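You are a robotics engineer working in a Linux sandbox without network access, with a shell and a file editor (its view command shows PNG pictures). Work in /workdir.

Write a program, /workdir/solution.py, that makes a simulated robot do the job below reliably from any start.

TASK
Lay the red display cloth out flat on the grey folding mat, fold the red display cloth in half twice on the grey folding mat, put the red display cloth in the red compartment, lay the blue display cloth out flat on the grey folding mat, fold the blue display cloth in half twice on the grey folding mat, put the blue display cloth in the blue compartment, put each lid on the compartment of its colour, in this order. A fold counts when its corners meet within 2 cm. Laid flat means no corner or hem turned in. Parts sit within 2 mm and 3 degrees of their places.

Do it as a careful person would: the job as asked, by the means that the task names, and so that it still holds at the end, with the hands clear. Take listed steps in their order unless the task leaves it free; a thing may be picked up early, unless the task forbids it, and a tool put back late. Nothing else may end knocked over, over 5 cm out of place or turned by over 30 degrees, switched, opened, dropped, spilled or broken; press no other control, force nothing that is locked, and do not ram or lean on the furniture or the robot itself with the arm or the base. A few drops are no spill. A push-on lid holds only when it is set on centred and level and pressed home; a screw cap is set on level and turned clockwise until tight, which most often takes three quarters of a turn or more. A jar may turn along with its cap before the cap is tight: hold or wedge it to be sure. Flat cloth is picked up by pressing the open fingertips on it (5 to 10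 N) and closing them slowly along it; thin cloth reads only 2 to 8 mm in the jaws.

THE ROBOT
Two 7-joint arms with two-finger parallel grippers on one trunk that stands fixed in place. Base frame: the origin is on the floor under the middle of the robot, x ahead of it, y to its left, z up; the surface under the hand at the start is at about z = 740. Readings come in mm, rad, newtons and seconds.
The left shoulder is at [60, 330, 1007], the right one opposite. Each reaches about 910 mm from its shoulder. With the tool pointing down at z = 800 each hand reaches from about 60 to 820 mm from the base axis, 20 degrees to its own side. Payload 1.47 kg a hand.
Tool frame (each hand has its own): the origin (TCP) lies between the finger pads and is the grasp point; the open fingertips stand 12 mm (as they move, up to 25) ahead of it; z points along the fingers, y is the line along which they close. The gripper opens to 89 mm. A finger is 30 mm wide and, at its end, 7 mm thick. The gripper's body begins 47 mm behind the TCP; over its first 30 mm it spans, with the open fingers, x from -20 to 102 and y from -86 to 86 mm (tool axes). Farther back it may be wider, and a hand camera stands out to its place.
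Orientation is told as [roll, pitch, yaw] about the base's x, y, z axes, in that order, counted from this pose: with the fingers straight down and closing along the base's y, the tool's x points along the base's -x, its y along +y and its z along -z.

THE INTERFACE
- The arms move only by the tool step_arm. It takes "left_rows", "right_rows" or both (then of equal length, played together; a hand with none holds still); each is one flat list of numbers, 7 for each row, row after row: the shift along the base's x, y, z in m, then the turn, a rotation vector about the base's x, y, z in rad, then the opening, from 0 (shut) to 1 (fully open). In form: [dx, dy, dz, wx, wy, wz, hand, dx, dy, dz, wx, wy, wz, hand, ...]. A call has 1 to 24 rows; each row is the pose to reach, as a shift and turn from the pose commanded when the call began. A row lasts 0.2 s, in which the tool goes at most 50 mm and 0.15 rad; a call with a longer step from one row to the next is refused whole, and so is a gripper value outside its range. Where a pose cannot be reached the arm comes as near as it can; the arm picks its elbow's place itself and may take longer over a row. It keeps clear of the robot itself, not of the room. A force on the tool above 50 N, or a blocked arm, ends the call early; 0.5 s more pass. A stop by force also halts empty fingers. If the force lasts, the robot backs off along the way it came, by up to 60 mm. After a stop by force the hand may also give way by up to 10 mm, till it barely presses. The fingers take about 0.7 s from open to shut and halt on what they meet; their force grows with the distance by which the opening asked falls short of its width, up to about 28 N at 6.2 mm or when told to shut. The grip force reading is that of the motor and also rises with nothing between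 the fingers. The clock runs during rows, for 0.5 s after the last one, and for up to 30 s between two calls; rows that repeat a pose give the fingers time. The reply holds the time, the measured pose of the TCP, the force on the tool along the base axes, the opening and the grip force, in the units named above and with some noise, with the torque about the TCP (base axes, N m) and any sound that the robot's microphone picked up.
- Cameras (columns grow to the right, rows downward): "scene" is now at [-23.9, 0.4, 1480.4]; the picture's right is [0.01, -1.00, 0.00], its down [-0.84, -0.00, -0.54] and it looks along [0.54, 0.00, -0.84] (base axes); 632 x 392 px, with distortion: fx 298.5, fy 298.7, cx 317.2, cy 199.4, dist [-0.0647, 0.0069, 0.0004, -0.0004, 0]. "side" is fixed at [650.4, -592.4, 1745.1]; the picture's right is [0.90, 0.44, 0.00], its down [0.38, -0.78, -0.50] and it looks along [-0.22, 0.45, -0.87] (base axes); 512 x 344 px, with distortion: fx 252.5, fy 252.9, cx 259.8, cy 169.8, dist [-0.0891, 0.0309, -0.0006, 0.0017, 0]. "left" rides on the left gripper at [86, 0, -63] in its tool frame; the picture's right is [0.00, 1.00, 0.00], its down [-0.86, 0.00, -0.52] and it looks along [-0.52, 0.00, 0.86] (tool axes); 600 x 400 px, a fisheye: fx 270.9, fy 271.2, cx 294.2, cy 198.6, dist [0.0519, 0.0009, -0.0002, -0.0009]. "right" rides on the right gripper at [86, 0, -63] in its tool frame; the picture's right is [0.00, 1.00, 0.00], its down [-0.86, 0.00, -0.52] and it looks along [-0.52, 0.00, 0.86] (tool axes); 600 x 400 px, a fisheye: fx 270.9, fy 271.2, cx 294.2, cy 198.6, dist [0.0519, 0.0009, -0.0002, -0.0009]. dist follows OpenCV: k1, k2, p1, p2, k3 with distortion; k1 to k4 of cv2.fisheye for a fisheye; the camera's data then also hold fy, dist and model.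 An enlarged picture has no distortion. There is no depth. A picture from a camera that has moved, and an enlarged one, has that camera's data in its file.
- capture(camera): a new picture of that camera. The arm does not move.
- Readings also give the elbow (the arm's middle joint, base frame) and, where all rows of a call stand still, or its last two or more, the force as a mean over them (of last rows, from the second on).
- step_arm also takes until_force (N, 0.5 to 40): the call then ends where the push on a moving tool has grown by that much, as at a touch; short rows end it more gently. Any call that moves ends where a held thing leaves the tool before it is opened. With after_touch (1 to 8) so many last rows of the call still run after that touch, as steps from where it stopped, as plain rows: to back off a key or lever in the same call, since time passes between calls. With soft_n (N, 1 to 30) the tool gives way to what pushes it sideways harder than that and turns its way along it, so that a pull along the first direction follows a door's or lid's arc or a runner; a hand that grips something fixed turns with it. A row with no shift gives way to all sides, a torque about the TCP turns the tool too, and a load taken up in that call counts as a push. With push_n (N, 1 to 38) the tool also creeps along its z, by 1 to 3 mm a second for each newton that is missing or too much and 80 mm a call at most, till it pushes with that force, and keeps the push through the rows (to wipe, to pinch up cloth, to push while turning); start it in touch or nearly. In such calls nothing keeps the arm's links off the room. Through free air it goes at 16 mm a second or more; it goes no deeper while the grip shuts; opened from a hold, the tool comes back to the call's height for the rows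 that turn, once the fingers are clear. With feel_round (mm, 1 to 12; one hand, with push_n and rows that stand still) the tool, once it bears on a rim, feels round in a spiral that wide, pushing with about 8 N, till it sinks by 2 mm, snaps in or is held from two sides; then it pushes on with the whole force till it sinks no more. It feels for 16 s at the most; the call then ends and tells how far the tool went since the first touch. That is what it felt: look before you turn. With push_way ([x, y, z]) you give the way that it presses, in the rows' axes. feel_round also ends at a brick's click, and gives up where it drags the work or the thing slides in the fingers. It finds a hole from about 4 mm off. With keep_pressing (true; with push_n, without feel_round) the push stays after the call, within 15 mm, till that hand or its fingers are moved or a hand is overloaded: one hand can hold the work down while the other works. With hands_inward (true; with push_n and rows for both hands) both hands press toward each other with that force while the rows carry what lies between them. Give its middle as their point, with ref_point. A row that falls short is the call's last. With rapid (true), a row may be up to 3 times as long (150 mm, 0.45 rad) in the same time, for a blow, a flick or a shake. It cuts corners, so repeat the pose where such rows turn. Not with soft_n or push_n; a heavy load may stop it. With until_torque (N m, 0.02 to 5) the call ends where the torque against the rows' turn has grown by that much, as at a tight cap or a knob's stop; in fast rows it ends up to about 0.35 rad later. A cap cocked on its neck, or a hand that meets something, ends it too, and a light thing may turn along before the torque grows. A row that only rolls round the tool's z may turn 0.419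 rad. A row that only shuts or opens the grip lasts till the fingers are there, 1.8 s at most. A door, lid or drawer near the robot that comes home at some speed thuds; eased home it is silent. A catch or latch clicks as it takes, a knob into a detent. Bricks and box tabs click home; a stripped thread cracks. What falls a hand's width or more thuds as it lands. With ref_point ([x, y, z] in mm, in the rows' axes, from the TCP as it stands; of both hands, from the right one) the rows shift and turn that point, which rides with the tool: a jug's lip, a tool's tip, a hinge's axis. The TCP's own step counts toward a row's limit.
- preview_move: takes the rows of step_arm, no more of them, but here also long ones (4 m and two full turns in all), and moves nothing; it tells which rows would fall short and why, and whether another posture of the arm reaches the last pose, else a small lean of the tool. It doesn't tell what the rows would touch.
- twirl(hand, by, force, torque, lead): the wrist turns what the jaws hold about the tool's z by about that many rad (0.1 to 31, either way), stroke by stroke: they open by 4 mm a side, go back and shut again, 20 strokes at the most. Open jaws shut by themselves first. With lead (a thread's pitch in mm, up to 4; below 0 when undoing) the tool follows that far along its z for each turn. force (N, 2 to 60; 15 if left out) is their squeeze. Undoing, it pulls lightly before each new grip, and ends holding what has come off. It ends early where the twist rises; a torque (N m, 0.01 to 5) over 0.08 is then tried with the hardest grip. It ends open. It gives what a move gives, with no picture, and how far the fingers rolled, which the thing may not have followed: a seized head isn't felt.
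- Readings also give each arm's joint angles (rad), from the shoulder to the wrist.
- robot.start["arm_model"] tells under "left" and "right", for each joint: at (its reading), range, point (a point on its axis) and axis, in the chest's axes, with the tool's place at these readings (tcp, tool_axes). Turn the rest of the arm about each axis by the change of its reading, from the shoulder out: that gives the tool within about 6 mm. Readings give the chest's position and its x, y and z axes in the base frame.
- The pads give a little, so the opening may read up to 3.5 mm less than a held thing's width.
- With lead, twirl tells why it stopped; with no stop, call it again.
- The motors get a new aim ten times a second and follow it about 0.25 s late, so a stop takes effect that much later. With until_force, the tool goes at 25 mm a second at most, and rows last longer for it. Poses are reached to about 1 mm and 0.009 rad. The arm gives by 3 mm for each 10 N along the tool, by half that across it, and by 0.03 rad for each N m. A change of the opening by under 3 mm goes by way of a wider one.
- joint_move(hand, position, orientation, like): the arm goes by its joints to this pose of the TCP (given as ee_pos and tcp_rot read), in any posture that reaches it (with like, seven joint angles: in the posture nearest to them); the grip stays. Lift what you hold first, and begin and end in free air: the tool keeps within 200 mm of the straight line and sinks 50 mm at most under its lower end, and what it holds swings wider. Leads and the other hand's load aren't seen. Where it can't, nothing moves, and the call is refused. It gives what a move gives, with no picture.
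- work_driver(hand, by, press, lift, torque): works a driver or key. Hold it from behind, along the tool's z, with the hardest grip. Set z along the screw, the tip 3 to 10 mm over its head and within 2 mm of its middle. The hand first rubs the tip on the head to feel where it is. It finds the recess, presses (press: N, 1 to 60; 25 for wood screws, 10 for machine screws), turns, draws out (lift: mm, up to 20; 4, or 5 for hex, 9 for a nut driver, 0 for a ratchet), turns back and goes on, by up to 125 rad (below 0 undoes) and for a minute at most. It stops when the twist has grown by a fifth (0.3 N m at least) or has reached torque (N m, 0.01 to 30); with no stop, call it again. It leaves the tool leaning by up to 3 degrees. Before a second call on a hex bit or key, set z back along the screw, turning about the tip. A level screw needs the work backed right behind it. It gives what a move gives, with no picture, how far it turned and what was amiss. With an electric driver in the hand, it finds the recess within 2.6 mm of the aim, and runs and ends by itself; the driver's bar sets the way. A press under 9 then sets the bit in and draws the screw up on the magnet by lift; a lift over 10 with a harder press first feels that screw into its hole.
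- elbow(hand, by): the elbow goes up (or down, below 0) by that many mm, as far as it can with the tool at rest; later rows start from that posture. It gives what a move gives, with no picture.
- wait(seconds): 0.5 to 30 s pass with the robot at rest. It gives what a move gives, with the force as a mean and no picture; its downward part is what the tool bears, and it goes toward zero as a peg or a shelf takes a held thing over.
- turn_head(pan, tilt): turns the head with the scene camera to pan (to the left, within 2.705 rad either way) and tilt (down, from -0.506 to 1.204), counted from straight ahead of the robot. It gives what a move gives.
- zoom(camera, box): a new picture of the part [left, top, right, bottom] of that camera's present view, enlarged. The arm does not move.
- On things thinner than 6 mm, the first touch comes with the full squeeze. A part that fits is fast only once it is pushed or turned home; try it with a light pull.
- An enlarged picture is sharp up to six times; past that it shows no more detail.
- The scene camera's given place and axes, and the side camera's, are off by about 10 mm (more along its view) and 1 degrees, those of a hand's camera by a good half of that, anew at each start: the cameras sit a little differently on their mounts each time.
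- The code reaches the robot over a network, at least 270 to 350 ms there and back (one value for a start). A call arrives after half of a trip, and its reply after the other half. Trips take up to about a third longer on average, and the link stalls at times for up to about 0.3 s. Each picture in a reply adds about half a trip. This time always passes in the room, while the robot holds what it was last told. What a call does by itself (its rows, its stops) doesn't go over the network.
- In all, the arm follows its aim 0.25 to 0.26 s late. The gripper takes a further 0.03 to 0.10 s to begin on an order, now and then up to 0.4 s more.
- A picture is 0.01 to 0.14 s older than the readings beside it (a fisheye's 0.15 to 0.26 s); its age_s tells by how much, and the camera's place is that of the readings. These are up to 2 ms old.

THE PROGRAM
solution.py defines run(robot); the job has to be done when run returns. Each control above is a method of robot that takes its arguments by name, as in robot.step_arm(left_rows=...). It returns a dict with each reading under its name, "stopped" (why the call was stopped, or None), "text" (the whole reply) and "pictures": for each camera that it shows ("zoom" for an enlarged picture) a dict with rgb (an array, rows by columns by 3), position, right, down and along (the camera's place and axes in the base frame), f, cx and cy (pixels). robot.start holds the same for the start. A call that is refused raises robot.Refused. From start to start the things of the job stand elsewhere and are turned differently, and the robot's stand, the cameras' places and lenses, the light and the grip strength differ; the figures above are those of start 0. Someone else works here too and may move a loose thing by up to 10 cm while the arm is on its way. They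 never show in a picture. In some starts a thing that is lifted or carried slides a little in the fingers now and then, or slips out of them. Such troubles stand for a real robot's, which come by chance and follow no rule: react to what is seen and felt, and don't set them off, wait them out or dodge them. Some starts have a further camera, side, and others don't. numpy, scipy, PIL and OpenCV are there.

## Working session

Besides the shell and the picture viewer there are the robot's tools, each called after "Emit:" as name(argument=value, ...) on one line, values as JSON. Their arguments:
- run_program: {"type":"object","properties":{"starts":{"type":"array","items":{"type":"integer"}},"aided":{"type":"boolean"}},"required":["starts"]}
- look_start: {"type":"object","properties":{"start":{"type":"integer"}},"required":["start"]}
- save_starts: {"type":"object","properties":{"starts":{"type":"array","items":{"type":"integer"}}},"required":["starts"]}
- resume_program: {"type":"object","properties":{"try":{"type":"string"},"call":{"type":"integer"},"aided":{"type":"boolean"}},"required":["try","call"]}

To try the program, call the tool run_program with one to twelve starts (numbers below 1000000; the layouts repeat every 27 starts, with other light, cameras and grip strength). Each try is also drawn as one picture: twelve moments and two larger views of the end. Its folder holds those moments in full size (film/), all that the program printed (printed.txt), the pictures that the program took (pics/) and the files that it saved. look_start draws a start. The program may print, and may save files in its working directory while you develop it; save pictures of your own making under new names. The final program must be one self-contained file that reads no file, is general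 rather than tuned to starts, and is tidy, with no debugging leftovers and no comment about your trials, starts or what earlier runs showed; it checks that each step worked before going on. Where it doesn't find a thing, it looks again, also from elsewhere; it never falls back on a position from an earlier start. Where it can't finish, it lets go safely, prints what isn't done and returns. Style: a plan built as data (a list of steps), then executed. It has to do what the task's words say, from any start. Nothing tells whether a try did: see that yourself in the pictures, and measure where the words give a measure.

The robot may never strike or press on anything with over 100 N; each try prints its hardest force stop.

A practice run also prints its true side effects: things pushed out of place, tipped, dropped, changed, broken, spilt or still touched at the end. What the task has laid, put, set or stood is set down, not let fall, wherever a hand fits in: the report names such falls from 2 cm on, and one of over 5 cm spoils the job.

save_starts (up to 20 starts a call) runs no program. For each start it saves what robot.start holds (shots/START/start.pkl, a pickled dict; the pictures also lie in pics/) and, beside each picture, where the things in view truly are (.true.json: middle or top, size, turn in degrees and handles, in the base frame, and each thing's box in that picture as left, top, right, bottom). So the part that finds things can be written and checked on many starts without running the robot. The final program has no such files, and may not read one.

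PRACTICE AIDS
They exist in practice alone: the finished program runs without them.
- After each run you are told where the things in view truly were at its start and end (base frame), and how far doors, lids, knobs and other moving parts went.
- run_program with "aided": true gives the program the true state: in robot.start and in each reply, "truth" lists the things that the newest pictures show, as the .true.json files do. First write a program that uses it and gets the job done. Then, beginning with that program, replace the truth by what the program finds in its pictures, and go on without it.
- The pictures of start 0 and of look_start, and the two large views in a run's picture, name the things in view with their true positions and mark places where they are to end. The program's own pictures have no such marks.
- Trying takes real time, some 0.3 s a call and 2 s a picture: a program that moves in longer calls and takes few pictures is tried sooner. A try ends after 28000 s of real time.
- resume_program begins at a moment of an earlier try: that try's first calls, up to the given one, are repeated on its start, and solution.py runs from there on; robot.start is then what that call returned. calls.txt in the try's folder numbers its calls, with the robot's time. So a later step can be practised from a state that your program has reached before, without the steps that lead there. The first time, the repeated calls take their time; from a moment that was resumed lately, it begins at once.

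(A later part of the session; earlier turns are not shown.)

```bash
cd /workdir; cat dev/job.py
```

```text
# ---------------------------------------------------------------- the steps

HEAD_TURNS = ((0.0, 0.0), (0.45, 0.0), (-0.45, 0.0), (0.0, -0.3))
EMPTY_WIDTH, PROPPED_WIDTH = 0.6, 6.8
FOLD_RISE, FOLD_FALL = ((0.1, 36), (0.3, 72), (0.5, 84)), ((0.65, 76), (0.85, 46), (0.97, 20))
FLATTEN_ROUNDS = 12
AT, ALONG, IRONING_ROWS = 0.33, 15, 5
CAMERAS_OUT = {hand: SIDE[hand] * np.pi / 2 for hand in HANDS}
SEATED_Z = BOX_TOP + LID_THICKNESS - PLUG_DEPTH
LID_NUDGES = ((0, 0), (0, 0), (1, 1), (-1, -1), (1, -1), (-1, 1))


class Job:
    """The steps of the plan. Each one checks its result and raises Setback if that isn't right."""

    def __init__(self, robot):
        self.robot = robot
        self.arms = Arms(robot)
        self.eyes = Eyes(robot, self.arms)
        self.mat = self.box = self.work = self.cloth = self.view = self.lid_taken_at = None
        self.cloth_outline = {}

    # Finding things

    def head_views(self, xy):
        """Views from the head, the first one aimed at xy and the others round it."""
        for pan, tilt in HEAD_TURNS:
            aim = np.array([heading(xy) + pan, min(np.arctan2(740, np.linalg.norm(xy)), 1.15) + tilt])
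            if distance(aim, self.arms.reading["head pan, tilt"]) > 0.1:
                self.arms.reading = self.robot.turn_head(pan=float(aim[0]), tilt=float(aim[1]))
            yield self.eyes.look("scene")

    def overviews(self, xy, hand):
        """Wide views of the table round xy: from the head, from the hand, then from the head again as it turns."""
        from_head = self.head_views(self.mat.xy)
        yield next(from_head)
        for facing in (-0.8, 0.8):
            yield self.look_down(xy, hand=hand, height=450, facing=self.arms.bearing(hand, xy) + facing)
        yield from from_head

    def look_down(self, xy, radius=None, hand=None, height=410, facing=None, offset=(0.0, 0.0)):
        arms = self.arms
        hand = hand or min(HANDS, key=lambda hand: arms.range_to(hand, xy))
        if facing is None:
            facing = np.clip(arms.pose[hand].facing, arms.bearing(hand, xy) - 1.8, arms.bearing(hand, xy) + 1.8)
        arms.travel({hand: arms.vantage(hand, xy, height, facing, offset), OTHER[hand]: arms.aside(OTHER[hand], xy)})
        return self.eyes.look(hand, ring(xy, radius) if radius else None)

    def survey(self):
        """Finds the mat and uses it to true up the cameras and the fingertips' height."""
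        arms = self.arms
        ahead = np.array([540.0, 0.0])
        arms.travel({hand: arms.aside(hand, ahead).shifted(z=100) for hand in HANDS})
        for view in self.head_views(ahead):
            mat = find_mat(view)
            if mat:
                break
        else:
            raise Setback("the mat is not to be seen")
        pictures = [("scene", self.eyes.look("scene", ring(mat.xy, 290)).picture)]
        for hand in HANDS:
            bearing = arms.bearing(hand, mat.xy)
            for facing in bearing + np.sign(arms.pose[hand].facing - bearing) * np.array([2.0, 0.0, -2.0]):
                pictures.append((hand, self.look_down(mat.xy, 260, hand, 390, facing, 150 * towards(facing)).picture))
        self.mat, seen = self.eyes.calibrate(pictures, mat)
        if min(seen) < 0.3:
            raise Setback("the cameras do not agree about the mat")
        self.work = Spot(*self.mat.at(np.clip(self.mat.local((480, 0)), (-55, -10), (35, 5))), self.mat.yaw)
        hover = {hand: Pose(self.work.at((-60, SIDE[hand] * 95)), MAT_Z + 12, SIDE[hand] * 1.4, opening=30) for hand in HANDS}
        arms.travel(hover)
        for hand, pose in hover.items():
            if not arms.attempt({hand: pose.shifted(z=-24)}, speed=8, until_force=3):
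                raise Setback("the mat was not felt")
            arms.height_error[hand] += arms.pose[hand].z - MAT_Z
            arms.take_bearings([hand])
            arms.move({hand: pose})
        self.see_box()

    def search_cloth(self, colour):
        self.clear_view(self.mat.xy)
        for view in self.overviews(self.mat.at((0, 250)), "left"):
            found = {each_colour: find_cloth(view, each_colour, self.mat.xy, 600, 3) for each_colour in COLOURS}
            self.cloth_outline.update({name: outline for name, outline in found.items() if outline is not None})
            if found[colour] is not None:
                return found[colour].mean(axis=0)
        raise Setback(f"the {colour} cloth is not to be seen")

    def see_cloth(self, colour, near=None, radius=215):
        """Looks at the cloth from above, and searches for it if it is not wholly within the radius."""
        for _ in range(4):
            near = self.search_cloth(colour) if near is None else near
            view = self.look_down(near, radius)
            outline = find_cloth(view, colour, near, radius + 20, 1)
            if outline is not None and np.linalg.norm(outline - near, axis=1).max() < radius:
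                self.cloth_outline[colour], self.cloth, self.view = outline, Cloth(outline), view
                return self.cloth
            near, radius = None if outline is None else enclosing(outline)[0].xy, 230
        raise Setback(f"the {colour} cloth is not to be seen as a whole")

    def see_box(self, hand="right"):
        """Measures the box from above, and searches for it if it is not where it was."""
        for _ in range(3):
            if self.box is None:
                self.clear_view(self.mat.at((0, -200)))
                sights = (find_box(view, self.mat.xy) for view in self.overviews(self.mat.at((0, -280)), hand))
                self.box = next((box for box, seen in sights if seen > 0.55), None)
            if self.box:
                view = self.look_down(self.box.xy, 230, hand, 380, self.facing_along(hand, self.box.xy, self.box.yaw + np.pi / 2))
                box, seen = BOX.fit(view, self.box)
                self.box = box if seen > 0.65 else None
            if self.box:
                return view
        raise Setback("the box is not to be seen")

    def box_stands(self):
        """Whether the head still sees the box where it was measured."""
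        box, seen = BOX.fit(self.eyes.look("scene", ring(self.box.xy, 230)), self.box, (10, 4))
        return seen > 0.3 and distance(box.xy, self.box.xy) < 5 and abs(box.yaw - self.box.yaw) < 0.03

    def clear_view(self, xy):
        self.arms.travel({hand: self.arms.aside(hand, xy).shifted(z=130) for hand in HANDS})

    def facing_along(self, hand, xy, direction):
        bearing = self.arms.bearing(hand, xy)
        options = [facing for facing in direction + np.pi * np.arange(-3, 4) if abs(facing - bearing) < WRIST_ROLL - 0.3]
        return min(options, key=lambda facing: abs(facing - self.arms.pose[hand].facing))

    # Handling cloth

    def ground(self, xy):
        return MAT_Z if (np.abs(self.mat.local(xy)) < MAT.size / 2 + 22).all() else TABLE_Z

    def astride(self, grip, facing):
        """The pose with one finger on the cloth and the other beside its hem."""
        depth, margin, _, tilt, _ = grip.pinch
        xy = grip.xy + grip.inward * (depth - margin) / 2
        facing += wrap(heading(grip.inward) + np.pi / 2 - facing, np.pi)
        return Pose(xy, self.ground(xy), facing, tilt * grip.inward, depth + margin)

    def effort(self, hand, pose):
        """How awkward a pose on the table is for the arm; infinite if it is too much so."""
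        over = self.arms.overreach(hand, pose)
        room = 20 + 25 * np.abs(self.box.axes @ across(towards(pose.facing)))
        fits = (over < 150 and self.arms.range_to(hand, pose.xy) > NEAREST_REACH and self.arms.can_face(hand, pose)
                and (np.abs(self.box.local(pose.xy)) > BOX.size / 2 + room).any())
        return max(over, 0) / 40 if fits else np.inf

    def deal_out(self, grips):
        """Gives the grips to the hands. Returns the grips and poses by hand, or None if the arms can't take them."""
        options = []
        if len(grips) == 1:
            for hand, extra in (("left", 0), ("right", 4)):
                pose = self.astride(grips[0], self.facing_along(hand, grips[0].xy, heading(grips[0].inward) + np.pi / 2))
                options.append((self.effort(hand, pose) + extra, {hand: grips[0]}, {hand: pose}))
        for (left, right), cameras_out in product(permutations(grips, 2), product((1, -1), repeat=2)):
            turn = wrap(heading(left.xy - right.xy) - np.pi / 2)
            dealt = {"left": left, "right": right}
            poses = {hand: self.astride(dealt[hand], turn + out * SIDE[hand] * np.pi / 2) for hand, out in zip(HANDS, cameras_out)}
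            if abs(turn) < 2.0 and self.arms.clearance(poses) > 14:
                options.append((abs(turn) - 0.3 * sum(cameras_out) + sum(map(self.effort, poses, poses.values())), dealt, poses))
        effort, *best = min(options, key=lambda option: option[0], default=(np.inf,))
        return best if effort < np.inf else None

    def pinch(self, grips, poses):
        """Presses the fingers down astride the hem, closes them slowly and lifts it a little."""
        arms = self.arms
        others = {OTHER[hand]: arms.aside(OTHER[hand], pose.xy) for hand, pose in poses.items()}
        arms.travel({**others, **each(poses, lambda pose: pose.shifted(z=14))})
        arms.take_bearings(poses)
        pressed = {hand: pose.shifted(z=-2 - arms.range_to(hand, pose.xy) / 130) for hand, pose in poses.items()}
        met = {hand: pose.shifted(grips[hand].inward * pose.opening * (grips[hand].pinch.meet - 0.5))
               .but(opening=3.3, lean=grips[hand].inward * grips[hand].pinch.last_tilt) for hand, pose in pressed.items()}
        shut = each(met, lambda pose: pose.but(opening=0).shifted(z=1))
        stopped = arms.attempt((pressed, 4), (met, max(pose.opening for pose in poses.values()) / 4), (each(met, lambda pose: pose.shifted(z=0.5)), 2), (shut, 2))
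        for shift in (3, 6, -3):
            propped = {hand: pose.shifted(grips[hand].inward * shift) for hand, pose in met.items() if arms.width(hand) > PROPPED_WIDTH}
            if stopped or propped:
                shut.update(each(propped, lambda pose: pose.but(opening=0)))
                stopped = arms.attempt(({**shut, **each(propped, lambda pose: pose.but(opening=17).shifted(z=1))}, 3), (shut, 4))
        arms.move({hand: pose.shifted(grips[hand].inward * 6, 22) for hand, pose in shut.items()}, speed=80)
        self.check_holding(poses)

    def check_holding(self, hands):
        if min(map(self.arms.width, hands)) < EMPTY_WIDTH:
            raise Setback("the cloth is not in the fingers")

    def release(self, hands, away):
        """Opens the fingers a little and draws them off the hem."""
        self.check_holding(hands)
        opened = {hand: self.arms.pose[hand].shifted(3 * away).but(opening=16) for hand in hands}
        self.arms.move((opened, 3), (each(opened, lambda pose: pose.shifted(8 * away, 40)), 3))

    def stroke(self, hems, facings, layers, length=40):
        """Pins the cloth with one finger while the other one, just clear of it, strokes the hem out flat."""
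        arms = self.arms

        def spread(opening, clear=1 + 0.5 * layers):
            lean = clear / (opening + FINGER_THICKNESS + 2)
            return {hand: Pose(hem.xy + hem.inward * (length + 11 - opening / 2), MAT_Z + 1.2 * layers - 3,
                               self.astride(hem, facings[hand]).facing, -lean * hem.inward, opening) for hand, hem in hems.items()}

        above = each(spread(4), lambda pose: pose.shifted(z=34))
        if max(distance(pose.xy, arms.pose[hand].xy) for hand, pose in above.items()) < 70:
            arms.move(above, least_rows=3)
        else:
            arms.travel({**{OTHER[hand]: arms.aside(OTHER[hand], pose.xy) for hand, pose in above.items()}, **above})
        arms.take_bearings(hems)
        arms.move((spread(4), 4), spread(12), spread(26), spread(length), spread(length, 0),
                  (spread(length, 0), IRONING_ROWS), least_rows=2)
        arms.move(each(spread(length), lambda pose: pose.shifted(z=36)), least_rows=2)

    def smooth_corners(self, cloth):
        near_right, far_right, far_left, near_left = cloth.corners()
        for corners in ((far_left, far_right), (near_left, near_right)):
            hems = {hand: Grip(corner, unit(cloth.middle - corner)) for hand, corner in zip(HANDS, corners)}
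            self.stroke(hems, CAMERAS_OUT, 1)

    def let_go(self):
        """Sets down whatever the hands still hold, a lid where it came from and cloth on the mat, and opens them."""
        arms = self.arms
        holding = {hand: pose for hand, pose in arms.pose.items() if pose.opening == 0 and arms.width(hand) >= EMPTY_WIDTH}
        with suppress(Setback, self.robot.Refused):
            if holding and self.lid_taken_at:
                arms.travel({"right": self.lid_taken_at.shifted(z=15)})
                arms.attempt({"right": self.lid_taken_at.shifted(z=-2)}, speed=20, until_force=4)
            elif holding:
                inward = self.mat.axes[1] * max(0, -110 - min(self.mat.local(pose.xy)[1] for pose in holding.values()))
                if inward.any():
                    arms.travel(each(arms.pose, lambda pose: pose.shifted(inward).but(z=max(pose.z, CLEAR_Z))))
                arms.attempt(each(holding, lambda pose: pose.shifted(inward).but(z=MAT_Z + 12)), speed=120)
        self.lid_taken_at = None
        arms.attempt(each(arms.pose, lambda pose: pose.but(opening=max(pose.opening, 40)).shifted(z=4)), least_rows=3)

    # Laying out flat

    def lay_flat(self, colour):
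        """Hangs the cloth from ever better grips and drags it down on the mat till it lies flat."""
        near, let_go, spreads = None, [], []
        for done in range(FLATTEN_ROUNDS):
            cloth = self.see_cloth(colour, near)
            if self.in_the_way(OTHER[colour]):
                self.pull_aside(OTHER[colour])
                cloth = self.see_cloth(colour)
            if cloth.lies_open() and self.on_mat(cloth):
                self.smooth_corners(cloth)
                cloth = self.see_cloth(colour, cloth.middle)
                if cloth.lies_flat(max(0, done - 6)) and self.on_mat(cloth):
                    return
            stalled = len(spreads) > 2 and cloth.spread < min(spreads[-2] + 0.05, 0.85)
            options = cloth.hem_pairs(let_go) if cloth.spread > (0.4 if spreads else 0.52) and not stalled else []
            options += cloth.head_and_tail_pairs(let_go) if len(let_go) == 1 else []
            grips, poses = self.first_to_suit(options + cloth.single_grips(let_go))
            try:
                spreads = spreads + [cloth.spread] if len(grips) == 2 else []
                self.pinch(grips, poses)
                near, let_go = self.spread_out() if len(grips) == 2 else self.drag_out(colour, *grips)
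            except Setback as setback:
                print(f"Trying again: {setback}.")
                near = np.mean([self.arms.pose[hand].xy for hand in grips] + [cloth.middle], axis=0)
                let_go = [grip.xy for grip in grips.values()] * 2
                self.let_go()
        raise Setback(f"the {colour} cloth does not come flat")

    def first_to_suit(self, options):
        for dealt in filter(None, map(self.deal_out, options)):
            return dealt
        raise Setback("the cloth lies out of reach")

    def in_the_way(self, colour):
        """Whether the last look showed a cloth that is still to be done on the middle of the mat."""
        top = TopView(self.view, self.work.at((10, 0)), 145, MAT_Z, 3)
        return colour in self.cloth_outline and any(True for _ in top.patches(colour, 300))

    def pull_aside(self, colour):
        cloth = self.see_cloth(colour)
        grips, poses = self.first_to_suit(sorted(cloth.single_grips([]), key=lambda option: -option[0].xy[1]))
        self.pinch(grips, poses)
        for hand in grips:
            held = self.arms.pose[hand].but(lean=(0, 0))
            goal = held.but(xy=self.work.at((110, 420 if hand == "left" else 200)), z=MAT_Z + 12)
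            self.arms.move({hand: held.shifted(z=60)}, {hand: goal.shifted(z=60), OTHER[hand]: self.arms.aside(OTHER[hand], goal.xy)},
                           {hand: goal})
        self.let_go()

    def on_mat(self, cloth):
        """Whether the cloth lies on the mat, and squarely enough before the robot to be folded."""
        turn = wrap(cloth.yaw - self.work.yaw, np.pi / 2)
        return (np.abs(self.mat.local(cloth.outline)) < MAT.size / 2).all() and abs(turn) < 0.3 and distance(cloth.middle, self.work.xy) < 60

    def drag_out(self, colour, hand):
        """Hangs the cloth from one hand and trails it across the mat. Returns its middle and where it was let go."""
        def crowding(lane):
            other = self.cloth_outline.get(OTHER[colour])
            room = np.inf if other is None else cdist(np.linspace(*lane, 9), other).min()
            return max(0, 120 - room) + max(0, self.arms.range_to(hand, lane[1]) - 680) + max(0, 330 - self.arms.range_to(hand, lane[0]))

        side = SIDE[hand]
        start, end = min(((self.mat.at((a, 65 + side * 195)), self.mat.at((b, 65 - side * 160)))
                          for a in (-60, -100, -140, -20, 20) for b in (-40, -90, -140)), key=crowding)
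        way = unit(end - start)
        held = self.arms.pose[hand].but(lean=(0, 0))
        hanging = held.but(xy=start, z=MAT_Z + 1.5 * CLOTH_SIDE, facing=self.facing_along(hand, (start + end) / 2, heading(way) + np.pi / 2))
        self.arms.move({hand: held.shifted(z=120)},
                       {hand: held.blend(hanging, 0.4).but(z=hanging.z), OTHER[hand]: self.arms.aside(OTHER[hand], end)},
                       {hand: hanging})
        self.check_holding([hand])
        self.arms.move({hand: hanging.but(xy=start + 15 * way, z=hanging.z - 60)},
                       {hand: hanging.but(xy=end, z=MAT_Z + 8)}, speed=220)
        self.release([hand], way)
        return end - 0.6 * CLOTH_SIDE * way, [end + 15 * way]

    def spread_out(self):
        """Stretches the cloth between the hands and trails it toward the robot. Returns as drag_out does."""
        arms, work = self.arms, self.work
        held = dict(arms.pose)
        middle, gap = (held["left"].xy + held["right"].xy) / 2, held["left"].xy - held["right"].xy
        turn, span, aside = wrap(work.yaw + np.pi / 2 - heading(gap)), np.linalg.norm(gap) - 8, 0.0
        facings = {hand: pose.facing + turn + wrap(work.yaw + np.pi / 2 - pose.facing - turn, np.pi) for hand, pose in held.items()}

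        def abreast(ahead, height):
            return {hand: Pose(work.at((ahead, aside + SIDE[hand] * span / 2)), MAT_Z + height, facings[hand]) for hand in HANDS}

        def swung(t):
            frame = Spot(*(middle + t * (work.xy - middle)), work.yaw - (1 - t) * turn)
            return {hand: held[hand].blend(pose, t).but(xy=frame.at((0, SIDE[hand] * span / 2)), z=pose.z - 200 * (1 - t) ** 2)
                    for hand, pose in abreast(0, 280).items()}

        arms.move(*map(swung, np.linspace(0, 1, 6)))
        self.check_holding(HANDS)
        span = 1.45 * CLOTH_SIDE
        arms.attempt(abreast(0, 280), speed=22, until_force=2.5)
        self.check_holding(HANDS)
        span = distance(arms.pose["left"].xy, arms.pose["right"].xy) - 8
        end, aside = 22 - CLOTH_SIDE / 2, max(0.0, span - CLOTH_SIDE) / 2
        arms.move(abreast(10, 280), abreast(end + 300, 275), abreast(end + 285, 225), abreast(end + 55, 40), abreast(end, 15), speed=200)
        self.release(HANDS, -work.axes[0])
        return work.at((-15, aside)), [work.at((end - 15, aside + SIDE[hand] * (span / 2 + 15))) for hand in HANDS]

    # Folding

    def fold_over(self, colour, grips, poses, corners, flap, layers):
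        """Pinches a hem and carries it in an arc onto the opposite corners, which are measured again on the way.

        corners tells by hand which one it holds and which one it aims at. flap is the length of hem in the fingers.
        """
        arms = self.arms
        self.pinch(grips, poses)
        held = {hand: arms.pose[hand].but(lean=(0, 0)) for hand in poses}
        way = unit(sum(grip.inward for grip in grips.values()))

        beside = {hand: across(way) * ((grips[hand].xy - own) @ across(way)) - flap * way for hand, (own, _) in corners.items()}
        goals = {hand: aim + beside[hand] for hand, (_, aim) in corners.items()}

        def arc(stations):
            return [{hand: pose.but(xy=pose.xy + t * (goals[hand] - pose.xy), z=MAT_Z + z) for hand, pose in held.items()}
                    for t, z in stations]

        arms.move(*arc(FOLD_RISE), speed=150)
        self.check_holding(poses)
        for hand, (_, aim) in corners.items():
            goals[hand] = find_corner(self.eyes.look(hand), colour, aim - 20 * way, self.cloth.yaw, aim - self.cloth.middle) + beside[hand]
        arms.move(*arc(FOLD_FALL), speed=150)
        arms.take_bearings(poses)
        arms.move(*arc([(1.0, 7 + 1.7 * layers)]), least_rows=2)
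        self.release(poses, way)
        self.stroke({hand: Grip(goal + flap * way, -way) for hand, goal in goals.items()}, each(held, lambda pose: pose.facing),
                    layers, flap + 17)

    def fold(self, colour, move, pinch, is_ready, is_folded):
        """Makes the folding move, again if it left the cloth as it was."""
        for extra in (0, 3, 6):
            near = self.cloth.middle
            try:
                move(colour, pinch._replace(depth=pinch.depth + extra, margin=pinch.margin + extra), *self.cloth.corners())
            except Setback as setback:
                print(f"Trying again: {setback}.")
                self.let_go()
            if is_folded(self.see_cloth(colour, near)):
                return
            if not is_ready(self.cloth):
                break
        raise Unfolded(f"the corners of the {colour} cloth do not meet")

    def fold_once(self, colour):
        self.fold(colour, self.bring_far_hem_near, TOP_LAYER, Cloth.lies_open, Cloth.lies_halved)

    def fold_again(self, colour):
        self.fold(colour, self.bring_right_side_left, TWO_LAYERS, Cloth.lies_halved, Cloth.lies_quartered)

    def bring_far_hem_near(self, colour, pinch, near_right, far_right, far_left, near_left):
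        hem = unit(far_left - far_right)
        grips = {"left": Grip(far_left - ALONG * hem, across(hem), pinch), "right": Grip(far_right + ALONG * hem, across(hem), pinch)}
        poses = {hand: self.astride(grip, CAMERAS_OUT[hand]) for hand, grip in grips.items()}
        self.fold_over(colour, grips, poses, {"left": (far_left, near_left), "right": (far_right, near_right)}, pinch.depth - 1, 2)

    def bring_right_side_left(self, colour, pinch, near_right, far_right, far_left, near_left):
        hand = min(HANDS, key=lambda hand: self.arms.range_to(hand, self.cloth.middle))
        grip = Grip(near_right + AT * (far_right - near_right), across(unit(far_right - near_right)), pinch)
        self.fold_over(colour, {hand: grip}, {hand: self.astride(grip, 0)}, {hand: (far_right, far_left)}, pinch.depth - 3, 4)

    # Putting away

    def compartment(self, colour):
        return Spot(*self.box.at(COMPARTMENT_AT[colour]), self.box.yaw)

    def stow(self, colour):
        """Takes the folded cloth by its spine and trails it in over the compartment's wall."""
        arms, hand = self.arms, "right"
        self.see_box()
        if not self.see_cloth(colour, self.cloth.middle, 130).lies_quartered():
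            raise Unfolded(f"the {colour} cloth is no longer folded")
        near_right, far_right, _, _ = self.cloth.corners()
        spine = unit(far_right - near_right)
        grip = Grip((near_right + far_right) / 2 + 9 * across(spine), spine, PLEAT)
        self.pinch({hand: grip}, {hand: self.astride(grip, np.pi / 2)})

        def over(aside, z):
            goal = self.compartment(colour)
            return {hand: Pose(goal.at((0, aside)), z, goal.yaw + np.pi / 2)}

        start = self.compartment(colour).local(grip.xy)[1]
        arms.move(over(min(start, 215), MAT_Z + 10), over(min(start, 150), MAT_Z + 14), speed=100)
        if not self.box_stands():
            raise Setback("the box has moved")
        self.check_holding([hand])
        arms.move(over(120, BOX_TOP + 16), over(0, BOX_TOP + 26), over(-40, BOX_TOP + 15), over(-54, BOX_FLOOR + 25),
                  over(-54, BOX_FLOOR + 6), speed=100)
        self.check_holding([hand])
        opened = arms.pose[hand].but(opening=36).shifted(z=-2)
        arms.move(({hand: opened}, 6), ({hand: opened.shifted(z=60)}, 3))
        self.cloth_outline.pop(colour)
        self.see_box()

    # Lids

    def see_lid(self, colour):
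        for view in self.overviews(self.box.at((0, -200)), "right"):
            lid = find_lid(view, colour, self.box.at((0, -150)), TABLE_Z + LID_THICKNESS)
            if lid:
                view = self.look_down(lid.xy, 190, "right", 300, self.arms.bearing("right", lid.xy))
                lid = find_lid(view, colour, lid.xy, np.clip(lid.z, TABLE_Z + LID_THICKNESS, BOX_TOP))
            if lid:
                return lid
        raise Setback(f"the {colour} lid is not to be seen")

    def take_lid(self, lid):
        """Grips the lid by its knob, after a last look that it is still there, and lifts it. Returns it as lifted."""
        arms, hand = self.arms, "right"
        high = arms.reachable(hand, Pose(lid.xy, CLEAR_Z + 10, arms.bearing(hand, lid.xy), opening=60))
        arms.travel({hand: high.but(z=lid.z + 35)})
        close = lid.fit(self.eyes.look(hand))
        if close.seen < 0.4 or distance(close.middle, lid.middle) > 12:
            raise Setback(f"the {lid.colour} lid has moved")
        arms.take_bearings([hand])
        grasp = high.but(xy=close.xy, z=close.z + 2.5 + 30 * close.tilt, opening=45)
        self.lid_taken_at = grasp.but(opening=0)
        arms.move(({hand: grasp}, 4), ({hand: grasp.but(opening=18).shifted(z=0.4)}, 4), {hand: self.lid_taken_at})
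        if arms.width(hand) < 12:
            raise Setback(f"the {lid.colour} lid's knob was missed")
        return self.carry_lid(close, close.moved((0, 0, 12), Rotation.identity()), speed=40)

    def carry_lid(self, lid, *goals, **options):
        """Moves the hand so that the lid in it goes through the goals. Returns where the lid then should be."""
        arms, hand = self.arms, "right"
        arms.take_bearings([hand])
        start, waypoints = arms.pose[hand], []
        for goal in goals:
            turn = goal.turn * lid.turn.inv()
            waypoints.append({hand: Pose.of_tool(goal.middle + turn.apply(start.tcp - lid.middle), turn * start.rotation, start.facing, 0)})
        trouble = arms.attempt(*waypoints, **options)
        if arms.width(hand) < 12 or (trouble and "until_force" not in options):
            raise Setback(f"the {lid.colour} lid was not carried: {trouble}")
        end = arms.measured(hand)
        turn = end.rotation * start.rotation.inv()
        return lid.moved(end.tcp + turn.apply(lid.middle - start.tcp) - lid.middle, turn)

    def seat_lid(self, lid):
        """Lines the held lid up just over its compartment and presses it home."""
        def over_seat(height, nudge=(0, 0)):
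            yaw = lid.yaw + wrap(self.box.yaw - lid.yaw, np.pi / 2)
            return Lid.level(lid.colour, Spot(*self.compartment(lid.colour).at(nudge), yaw), SEATED_Z + height)

        for nudge in LID_NUDGES:
            lid = self.carry_lid(lid, lid.moved((0, 0, SEATED_Z + 45 - lid.z), Rotation.identity()), over_seat(45), speed=130)
            if not self.box_stands():
                back = dict(self.arms.pose)
                self.see_box("left")
                self.arms.travel(back)
                lid = self.carry_lid(lid.fit(self.eyes.look("right")), over_seat(45), speed=130)
            goal = over_seat(PLUG_DEPTH + 3, nudge)
            for _ in range(5):
                lid = lid.fit(self.eyes.look("right"))
                if distance(lid.xy, goal.xy) < 0.5 and abs(lid.z - goal.z) < 2 and (goal.turn * lid.turn.inv()).magnitude() < 0.012:
                    break
                lid = self.carry_lid(lid, goal, speed=40)
            lid = self.carry_lid(lid, over_seat(-6, nudge), speed=8, until_force=8).fit(self.eyes.look("right"))
            if lid.z < SEATED_Z + 2 and lid.tilt < 0.02:
                return
        raise Setback(f"the {lid.colour} lid does not go home")

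    def lid_is_on(self, colour, view):
        seat = Lid.level(colour, self.compartment(colour), SEATED_Z)
        lid = seat.fit(view)
        return (lid.seen > 0.7 and distance(lid.xy, seat.xy) < 1.9 and -6 < lid.z - seat.z < 2
                and (lid.turn * seat.turn.inv()).magnitude() < 0.025)

    def put_lid(self, colour):
        if self.lid_is_on(colour, self.see_box()):
            return
        self.seat_lid(self.take_lid(self.see_lid(colour)))
        opened = self.arms.pose["right"].but(opening=45).shifted(z=0.5)
        self.arms.move(({"right": opened}, 4), ({"right": opened.shifted(z=40)}, 3))
        self.lid_taken_at = None
        if not self.lid_is_on(colour, self.see_box()):
            raise Setback(f"the {colour} lid does not sit right")

    def withdraw(self):
        """Lifts the open hands clear of everything."""
        self.arms.attempt(each(self.arms.pose, lambda pose: pose.but(z=max(pose.z, TABLE_Z + 200))))
```

```bash
cd /workdir; cat dev/vision.py
```

```text
# ---------------------------------------------------------------- seeing

class Spot:
    """A place on the table with a direction."""

    def __init__(self, x, y, yaw):
        self.xy, self.yaw = np.array([x, y], float), float(yaw)
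        self.axes = np.array([towards(yaw), across(towards(yaw))])

    def at(self, local):
        return self.xy + np.asarray(local, float) @ self.axes

    def local(self, xy):
        return (xy - self.xy) @ self.axes.T

    def numbers(self):
        return np.array([*self.xy, self.yaw])


def ring(xy, radius, z=TABLE_Z):
    return np.array([[*(xy + radius * towards(angle)), z] for angle in np.arange(12) * np.pi / 6])


def lifted(xy, z):
    xy = np.asarray(xy, float)
    return np.concatenate([xy, np.broadcast_to(z, xy.shape[:-1])[..., None]], axis=-1)


class View:
    """A picture with its camera. mount corrects the camera's place (a shift and a turn), gains its colour cast."""

    def __init__(self, picture, mount=np.zeros(6), gains=np.ones(3)):
        self.picture, self.gains = picture, gains
        axes = np.array([picture["right"], picture["down"], picture["along"]])
        self.position = picture["position"] + mount[:3] @ axes
        self.axes = Rotation.from_rotvec(mount[3:]).as_matrix() @ axes
        self.focal = np.array([picture["f"], picture.get("fy", picture["f"])])
        self.centre = np.array([picture["cx"], picture["cy"]])
        self.fisheye = picture.get("model") == "fisheye"
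        self.distortion = np.array(picture.get("dist", np.zeros(5)), float)

    def pixels(self, points):
        seen = (points - self.position) @ self.axes.T
        flat = seen[..., :2] / np.maximum(seen[..., 2:], 1.0)
        radius = np.linalg.norm(flat, axis=-1, keepdims=True) + 1e-9
        if self.fisheye:
            angle = np.arctan(radius)
            bent = flat / radius * angle * np.polyval([*self.distortion[::-1], 1], angle ** 2)
        else:
            k1, k2, p1, p2, k3 = self.distortion
            square = np.minimum(radius, 1.6) ** 2
            bent = flat * (np.polyval([k3, k2, k1, 1], square) + 2 * flat @ [[p2], [p1]]) + square * [p2, p1]
        return bent * self.focal + self.centre

    def colours(self, points):
        """The colours seen at a grid of points; black outside the picture."""
        pixels = np.clip(self.pixels(points), -9, 9999).astype(np.float32)
        return Colours(cv2.remap(self.picture["rgb"].astype(np.float32), pixels, None, cv2.INTER_LINEAR) * self.gains)

    def relative_to(self, middle, turn):
        """The same view, told in the frame of a thing that stands at the middle with that turn."""
        view = copy(self)
        view.position, view.axes = turn.inv().apply(self.position - middle), turn.inv().apply(self.axes)
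        return view

    def rays(self, points):
        return (points - self.position) @ self.axes.T

    def hits(self, rays, z):
        """Where rays given in the camera's axes meet the level z."""
        ways = rays @ self.axes
        return self.position[:2] + ways[:, :2] * ((z - self.position[2]) / ways[:, 2])[:, None]


class Colours:
    """Colour ratios, which hardly depend on the light, and the materials they stand for."""

    def __init__(self, rgb):
        red, green, blue = np.moveaxis(np.log(rgb + 4), -1, 0)
        self.rgb = rgb
        self.lit = rgb.max(axis=-1) > 28
        self.greenness = green - (red + blue) / 2
        self.warmth = red - green
        self.tint = {"red": red - green, "blue": blue - red}
        self.shows = {"red": self.lit & (red - green > 0.36) & (blue - green > -0.08),
                      "blue": self.lit & (blue - red > 0.32) & (blue - green > 0.16)}
        self.wood = self.lit & (red - green > -0.06) & (blue - green < -0.05) & (red - blue > 0.06)
        self.table = self.lit & (self.greenness > 0.07) & (red - green < -0.02) & (blue - green < 0.0)
        self.grey = self.lit & ~self.table & (np.abs(red - green) < 0.17) & (np.abs(blue - green) < 0.17)


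class TopView:
    """A view redrawn from straight above, true to scale at the level z."""

    def __init__(self, view, middle, half, z, grain):
        steps = np.arange(-half, half, grain)
        self.grain = grain
        self.xy = np.stack(np.meshgrid(middle[0] + steps, middle[1] + steps), axis=-1)
        self.colours = view.colours(lifted(self.xy, z))

    def disc(self, radius):
        return cv2.getStructuringElement(cv2.MORPH_ELLIPSE, (2 * max(round(radius / self.grain), 1) + 1,) * 2)

    def patches(self, colour, least_area=4000):
        """The patches of a colour, each as its outline and the mask of a band round it."""
        mask = cv2.medianBlur(self.colours.shows[colour].astype(np.uint8), 3)
        for contour in cv2.findContours(mask, cv2.RETR_EXTERNAL, cv2.CHAIN_APPROX_NONE)[0]:
            if cv2.contourArea(contour) * self.grain ** 2 >= least_area:
                filled = cv2.drawContours(np.zeros_like(mask), [contour], 0, 1, cv2.FILLED)
                band = cv2.dilate(filled, self.disc(10)) > cv2.dilate(filled, self.disc(3))
                yield self.xy[contour[::-1, 0, 1], contour[::-1, 0, 0]], band


def enclosing(outline):
    """The smallest rectangle round the points: its spot and its sides."""
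    middle, sides, degrees = cv2.minAreaRect(outline.astype(np.float32))
    return Spot(*middle, np.radians(degrees)), np.array(sides)


class Edges:
    """Points measured on the outline of an upright block that is expected at a spot."""

    def __init__(self, view, spot, block, reach):
        self.view = view
        offsets = np.linspace(-reach - 3, reach + 3, int(4 * reach) + 13)
        found, self.tried = [], 0
        for normal, out, places in block.sides():
            z = block.foot if spot.local(view.position[:2]) @ normal > out else block.top
            grid = ((places[:, None] + np.arange(-4, 5))[..., None, None] * across(normal)
                    + (out + offsets)[:, None] * normal)
            colours = view.colours(lifted(spot.at(grid), z).reshape(-1, len(offsets), 3))
            profiles = block.outward_rise(colours).reshape(grid.shape[:3]).mean(axis=1)
            slopes = gaussian_filter1d(profiles, 2.5, axis=1, order=1, mode="nearest")
            lit = colours.lit.reshape(grid.shape[:3]).all(axis=1)
            self.tried += len(places)
            for place, profile, slope, visible in zip(places, profiles, slopes, lit):
                k = 6 + np.argmax(slope[6:-6])
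                bend = 2 * slope[k] - slope[k - 1] - slope[k + 1]
                if visible[k - 6:k + 7].all() and profile[k + 6] - profile[k - 6] > block.contrast and bend > 0:
                    offset = offsets[k] + 0.25 * np.clip((slope[k + 1] - slope[k - 1]) / bend, -2, 2)
                    point = lifted(spot.at(place * across(normal) + (out + offset) * normal), z)
                    found.append([*view.rays(point), z, *normal, out])
        found = np.reshape(found, (-1, 7))
        self.rays, self.z, self.normals, self.distances = found[:, :3], found[:, 3], found[:, 4:6], found[:, 6]

    def misses(self, spot, view=None):
        """How far outside the outline each point lies if the block stands at the spot."""
        points = spot.local((view or self.view).hits(self.rays, self.z))
        return (points * self.normals).sum(axis=1) - self.distances


class Block:
    """An upright rectangular thing, and the colour measure that rises on crossing its outline outward."""

    def __init__(self, size, foot, top, outward_rise, contrast):
        self.size, self.foot, self.top = np.array(size, float), foot, top
        self.outward_rise, self.contrast = outward_rise, contrast

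    def sides(self):
        for normal in np.array([[1.0, 0], [0, 1], [-1, 0], [0, -1]]):
            half = abs(across(normal) @ self.size) / 2 - 12
            yield normal, abs(normal @ self.size) / 2, np.linspace(-half, half, int(half / 5))

    def fit(self, view, spot, reaches=(20, 8, 3)):
        """The spot that suits the view best, and the share of the outline that is seen there."""
        for reach in reaches:
            edges = Edges(view, spot, self, reach)
            if len(edges.z) < 12:
                return spot, 0.0
            first = np.array([*spot.numbers(), 0.0])
            best = least_squares(lambda v: np.r_[edges.misses(Spot(*v[:3])) - v[3], (v - first) * [.01, .01, 1, .5]],
                                 first, loss="cauchy", f_scale=reach / 5, x_scale=[1, 1, 0.01, 1]).x
            spot = Spot(*best[:3])
        return spot, np.sum(np.abs(edges.misses(spot) - np.clip(best[3], -1.5, 1.5)) < 1.5) / edges.tried


MAT = Block(MAT_SIZE, MAT_Z, MAT_Z, lambda colours: colours.greenness.clip(-0.05, 0.25), 0.04)
BOX = Block(BOX_SIZE, TABLE_Z, BOX_TOP, lambda colours: -colours.warmth.clip(-0.25, 0.3), 0.08)


def lid_inlay(colour):
    return Block((INLAY_SIDE, INLAY_SIDE), 0, 0, lambda colours: -colours.tint[colour], 0.3)


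def find_mat(view):
    """The grey rectangle that has green table all round it."""
    top = TopView(view, (600, 0), 700, MAT_Z, 5)
    table = top.colours.table.astype(np.float32)
    grey = top.colours.grey.astype(np.float32)
    cells = np.stack(np.meshgrid(*[np.arange(-300, 301, top.grain)] * 2), axis=-1)
    options = []
    for yaw in np.radians(np.arange(-42, 43, 6)):
        beyond = (np.abs(Spot(0, 0, yaw).local(cells)) - MAT.size / 2).max(axis=-1)
        inside, border = ((beyond > -40) & (beyond < 0)).astype(np.float32), ((beyond > 0) & (beyond < 25)).astype(np.float32)
        score = cv2.filter2D(grey, -1, inside / inside.sum()) * cv2.filter2D(table, -1, border / border.sum())
        options.append((score.max(), *top.xy.reshape(-1, 2)[score.argmax()], yaw))
    spot, seen = MAT.fit(view, Spot(*max(options)[1:]), (25, 12))
    return spot if max(options)[0] > 0.3 else None


def framed_squares(top, colour):
    """The spots of the patches that have wood round them: lids and compartments."""
    for outline, band in top.patches(colour):
        spot, sides = enclosing(outline)
        if top.colours.wood[band].mean() > 0.35 and 70 < sides.min() and sides.max() < 230:
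            yield spot


def find_box(view, near):
    top = TopView(view, near, 520, BOX_FLOOR + 15, 2)
    options = []
    for red, blue in product(*(framed_squares(top, colour) for colour in COLOURS)):
        if abs(np.linalg.norm(blue.xy - red.xy) - BOX_SIZE[0] / 2) < 40:
            options.append(BOX.fit(view, Spot(*(red.xy + blue.xy) / 2, heading(blue.xy - red.xy)), (28, 14, 7, 3)))
    return max(options, key=lambda option: option[1], default=(None, 0.0))


class Lid:
    """A lid in space: the middle of its top and its turn."""

    def __init__(self, colour, middle, turn, seen=0.0):
        self.colour, self.middle, self.turn, self.seen = colour, middle, turn, seen
        self.xy, self.z, self.yaw = middle[:2], middle[2], heading(turn.apply([1, 0, 0]))
        self.tilt = np.arccos(min(turn.apply([0, 0, 1])[2], 1.0))

    @staticmethod
    def level(colour, spot, z):
        return Lid(colour, lifted(spot.xy, z), Rotation.from_euler("z", spot.yaw))

    def moved(self, shift, turn):
        return Lid(self.colour, self.middle + shift, turn * self.turn, self.seen)

    def fit(self, view, reaches=(12, 7, 4, 3)):
        """The lid as the view shows it, going by the edge of its coloured inlay."""
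        lid, origin = self, Spot(0, 0, 0)

        def misses(change):
            return edges.misses(origin, view.relative_to(lid.middle + change[:3], Rotation.from_rotvec(change[3:]) * lid.turn))

        for reach in reaches:
            edges = Edges(view.relative_to(lid.middle, lid.turn), origin, lid_inlay(self.colour), reach)
            if len(edges.z) < 12:
                return Lid(self.colour, self.middle, self.turn)
            spread = np.repeat([30.0, 0.3], 3)
            change = least_squares(lambda v: np.r_[misses(v), v / spread], np.zeros(6),
                                   loss="cauchy", f_scale=reach / 5, x_scale=spread, max_nfev=30).x
            seen = np.sum(np.abs(misses(change)) < 1.5) / edges.tried
            lid = Lid(self.colour, lid.middle + change[:3], Rotation.from_rotvec(change[3:]) * lid.turn, seen)
        return lid


def find_lid(view, colour, near, z):
    """The lid of that colour, which is told from a compartment by its knob, or None."""
    lids = []
    for spot in framed_squares(TopView(view, near, 450, z, 2), colour):
        lid = Lid.level(colour, spot, z).fit(view)
        knob = view.colours(ring(lid.xy, 4, lid.z + 10)[None])
        if lid.seen > 0.5 and knob.shows[colour].mean() < 0.5:
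            lids.append(lid)
    return max(lids, key=lambda lid: lid.seen, default=None)


def find_cloth(view, colour, near, half, grain):
    """The outline of the patch of that colour nearest to the place that lies on the table and has no wood round it."""
    top = TopView(view, near, half, MAT_Z + 1, grain)
    ground = top.colours.table | top.colours.grey
    outlines = [outline for outline, band in top.patches(colour)
                if top.colours.wood[band].mean() < 0.3 and ground[band].mean() > 0.45]
    return min(outlines, key=lambda outline: distance(outline.mean(axis=0), near), default=None)


def squared_corner(points, yaw, outward):
    """The corner, on the outward side, of the rectangle with that yaw round the points."""
    axes = np.array([axis * np.sign(axis @ outward) for axis in Spot(0, 0, yaw).axes])
    return (points @ axes.T).max(axis=0) @ axes


def find_corner(view, colour, near, yaw, outward):
    """The squared corner of the cloth that lies close to the place."""
    outlines = [outline for outline, _ in TopView(view, near, 45, MAT_Z + 1, 1).patches(colour, 200)]
    if not outlines:
        raise Setback(f"a corner of the {colour} cloth is not where it was")
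    return squared_corner(np.vstack(outlines), yaw, outward)


class Eyes:
    """Takes pictures and knows how each camera really sits."""

    def __init__(self, robot, arms):
        self.robot, self.arms = robot, arms
        self.full = dict(robot.start["pictures"])
        self.mount = {camera: np.zeros(6) for camera in self.full}
        self.gains = {camera: np.ones(3) for camera in self.full}

    def look(self, camera, points=None):
        """A new view from the camera, enlarged round the points if any are given."""
        if points is None:
            picture = self.full[camera] = self.robot.capture(camera=camera)["pictures"][camera]
        else:
            picture = self.robot.zoom(camera=camera, box=self.box_round(camera, points))["pictures"]["zoom"]
        return View(picture, self.mount[camera], self.gains[camera])

    def box_round(self, camera, points):
        picture = dict(self.full[camera])
        if camera in HANDS:
            tcp, turn = self.arms.tool_frame(camera)
            picture.update(zip(("right", "down", "along"), turn.apply(CAMERA_AXES)), position=tcp + turn.apply(CAMERA_AT))
        pixels = View(picture, self.mount[camera]).pixels(points)
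        size = np.array(picture["rgb"].shape[1::-1])
        low = np.clip(pixels.min(axis=0), 0, size - 40)
        return [int(number) for number in (*low, *np.clip(pixels.max(axis=0), low + 40, size))]

    def calibrate(self, pictures, mat):
        """Fits the cameras' mounts and the mat's spot to (camera, picture) pairs. Returns the spot and each share seen."""
        cameras = sorted({camera for camera, _ in pictures})
        spread = np.concatenate([np.repeat([6.0, 0.01], 3) * (1 if camera in HANDS else 2) for camera in cameras])
        numbers = np.concatenate([mat.numbers(), *(self.mount[camera] for camera in cameras)])

        def views(numbers):
            mounts = dict(zip(cameras, numbers[3:].reshape(-1, 6)))
            return [View(picture, mounts[camera]) for camera, picture in pictures]

        def misses(numbers, edges):
            return [seen.misses(Spot(*numbers[:3]), view) for seen, view in zip(edges, views(numbers))]

        for reaches in ((30, 18), (8,), (4,), (3,)):
            edges = [Edges(view, MAT.fit(view, Spot(*numbers[:3]), reaches)[0], MAT, reaches[-1]) for view in views(numbers)]
            numbers = least_squares(lambda v: np.concatenate([*misses(v, edges), 0.5 * v[3:] / spread]), numbers,
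                                    loss="soft_l1", f_scale=reaches[-1] / 6, x_scale=np.r_[5, 5, 0.01, spread], max_nfev=40).x
        mat = Spot(*numbers[:3])
        self.mount.update(zip(cameras, numbers[3:].reshape(-1, 6)))
        for (camera, _), view in zip(pictures, views(numbers)):
            grey = np.median(TopView(view, mat.xy, 140, MAT_Z, 5).colours.rgb.reshape(-1, 3), axis=0) + 1
            self.gains[camera] = grey.mean() / grey
        return mat, [np.sum(np.abs(miss) < 1.5) / seen.tried for miss, seen in zip(misses(numbers, edges), edges)]
```

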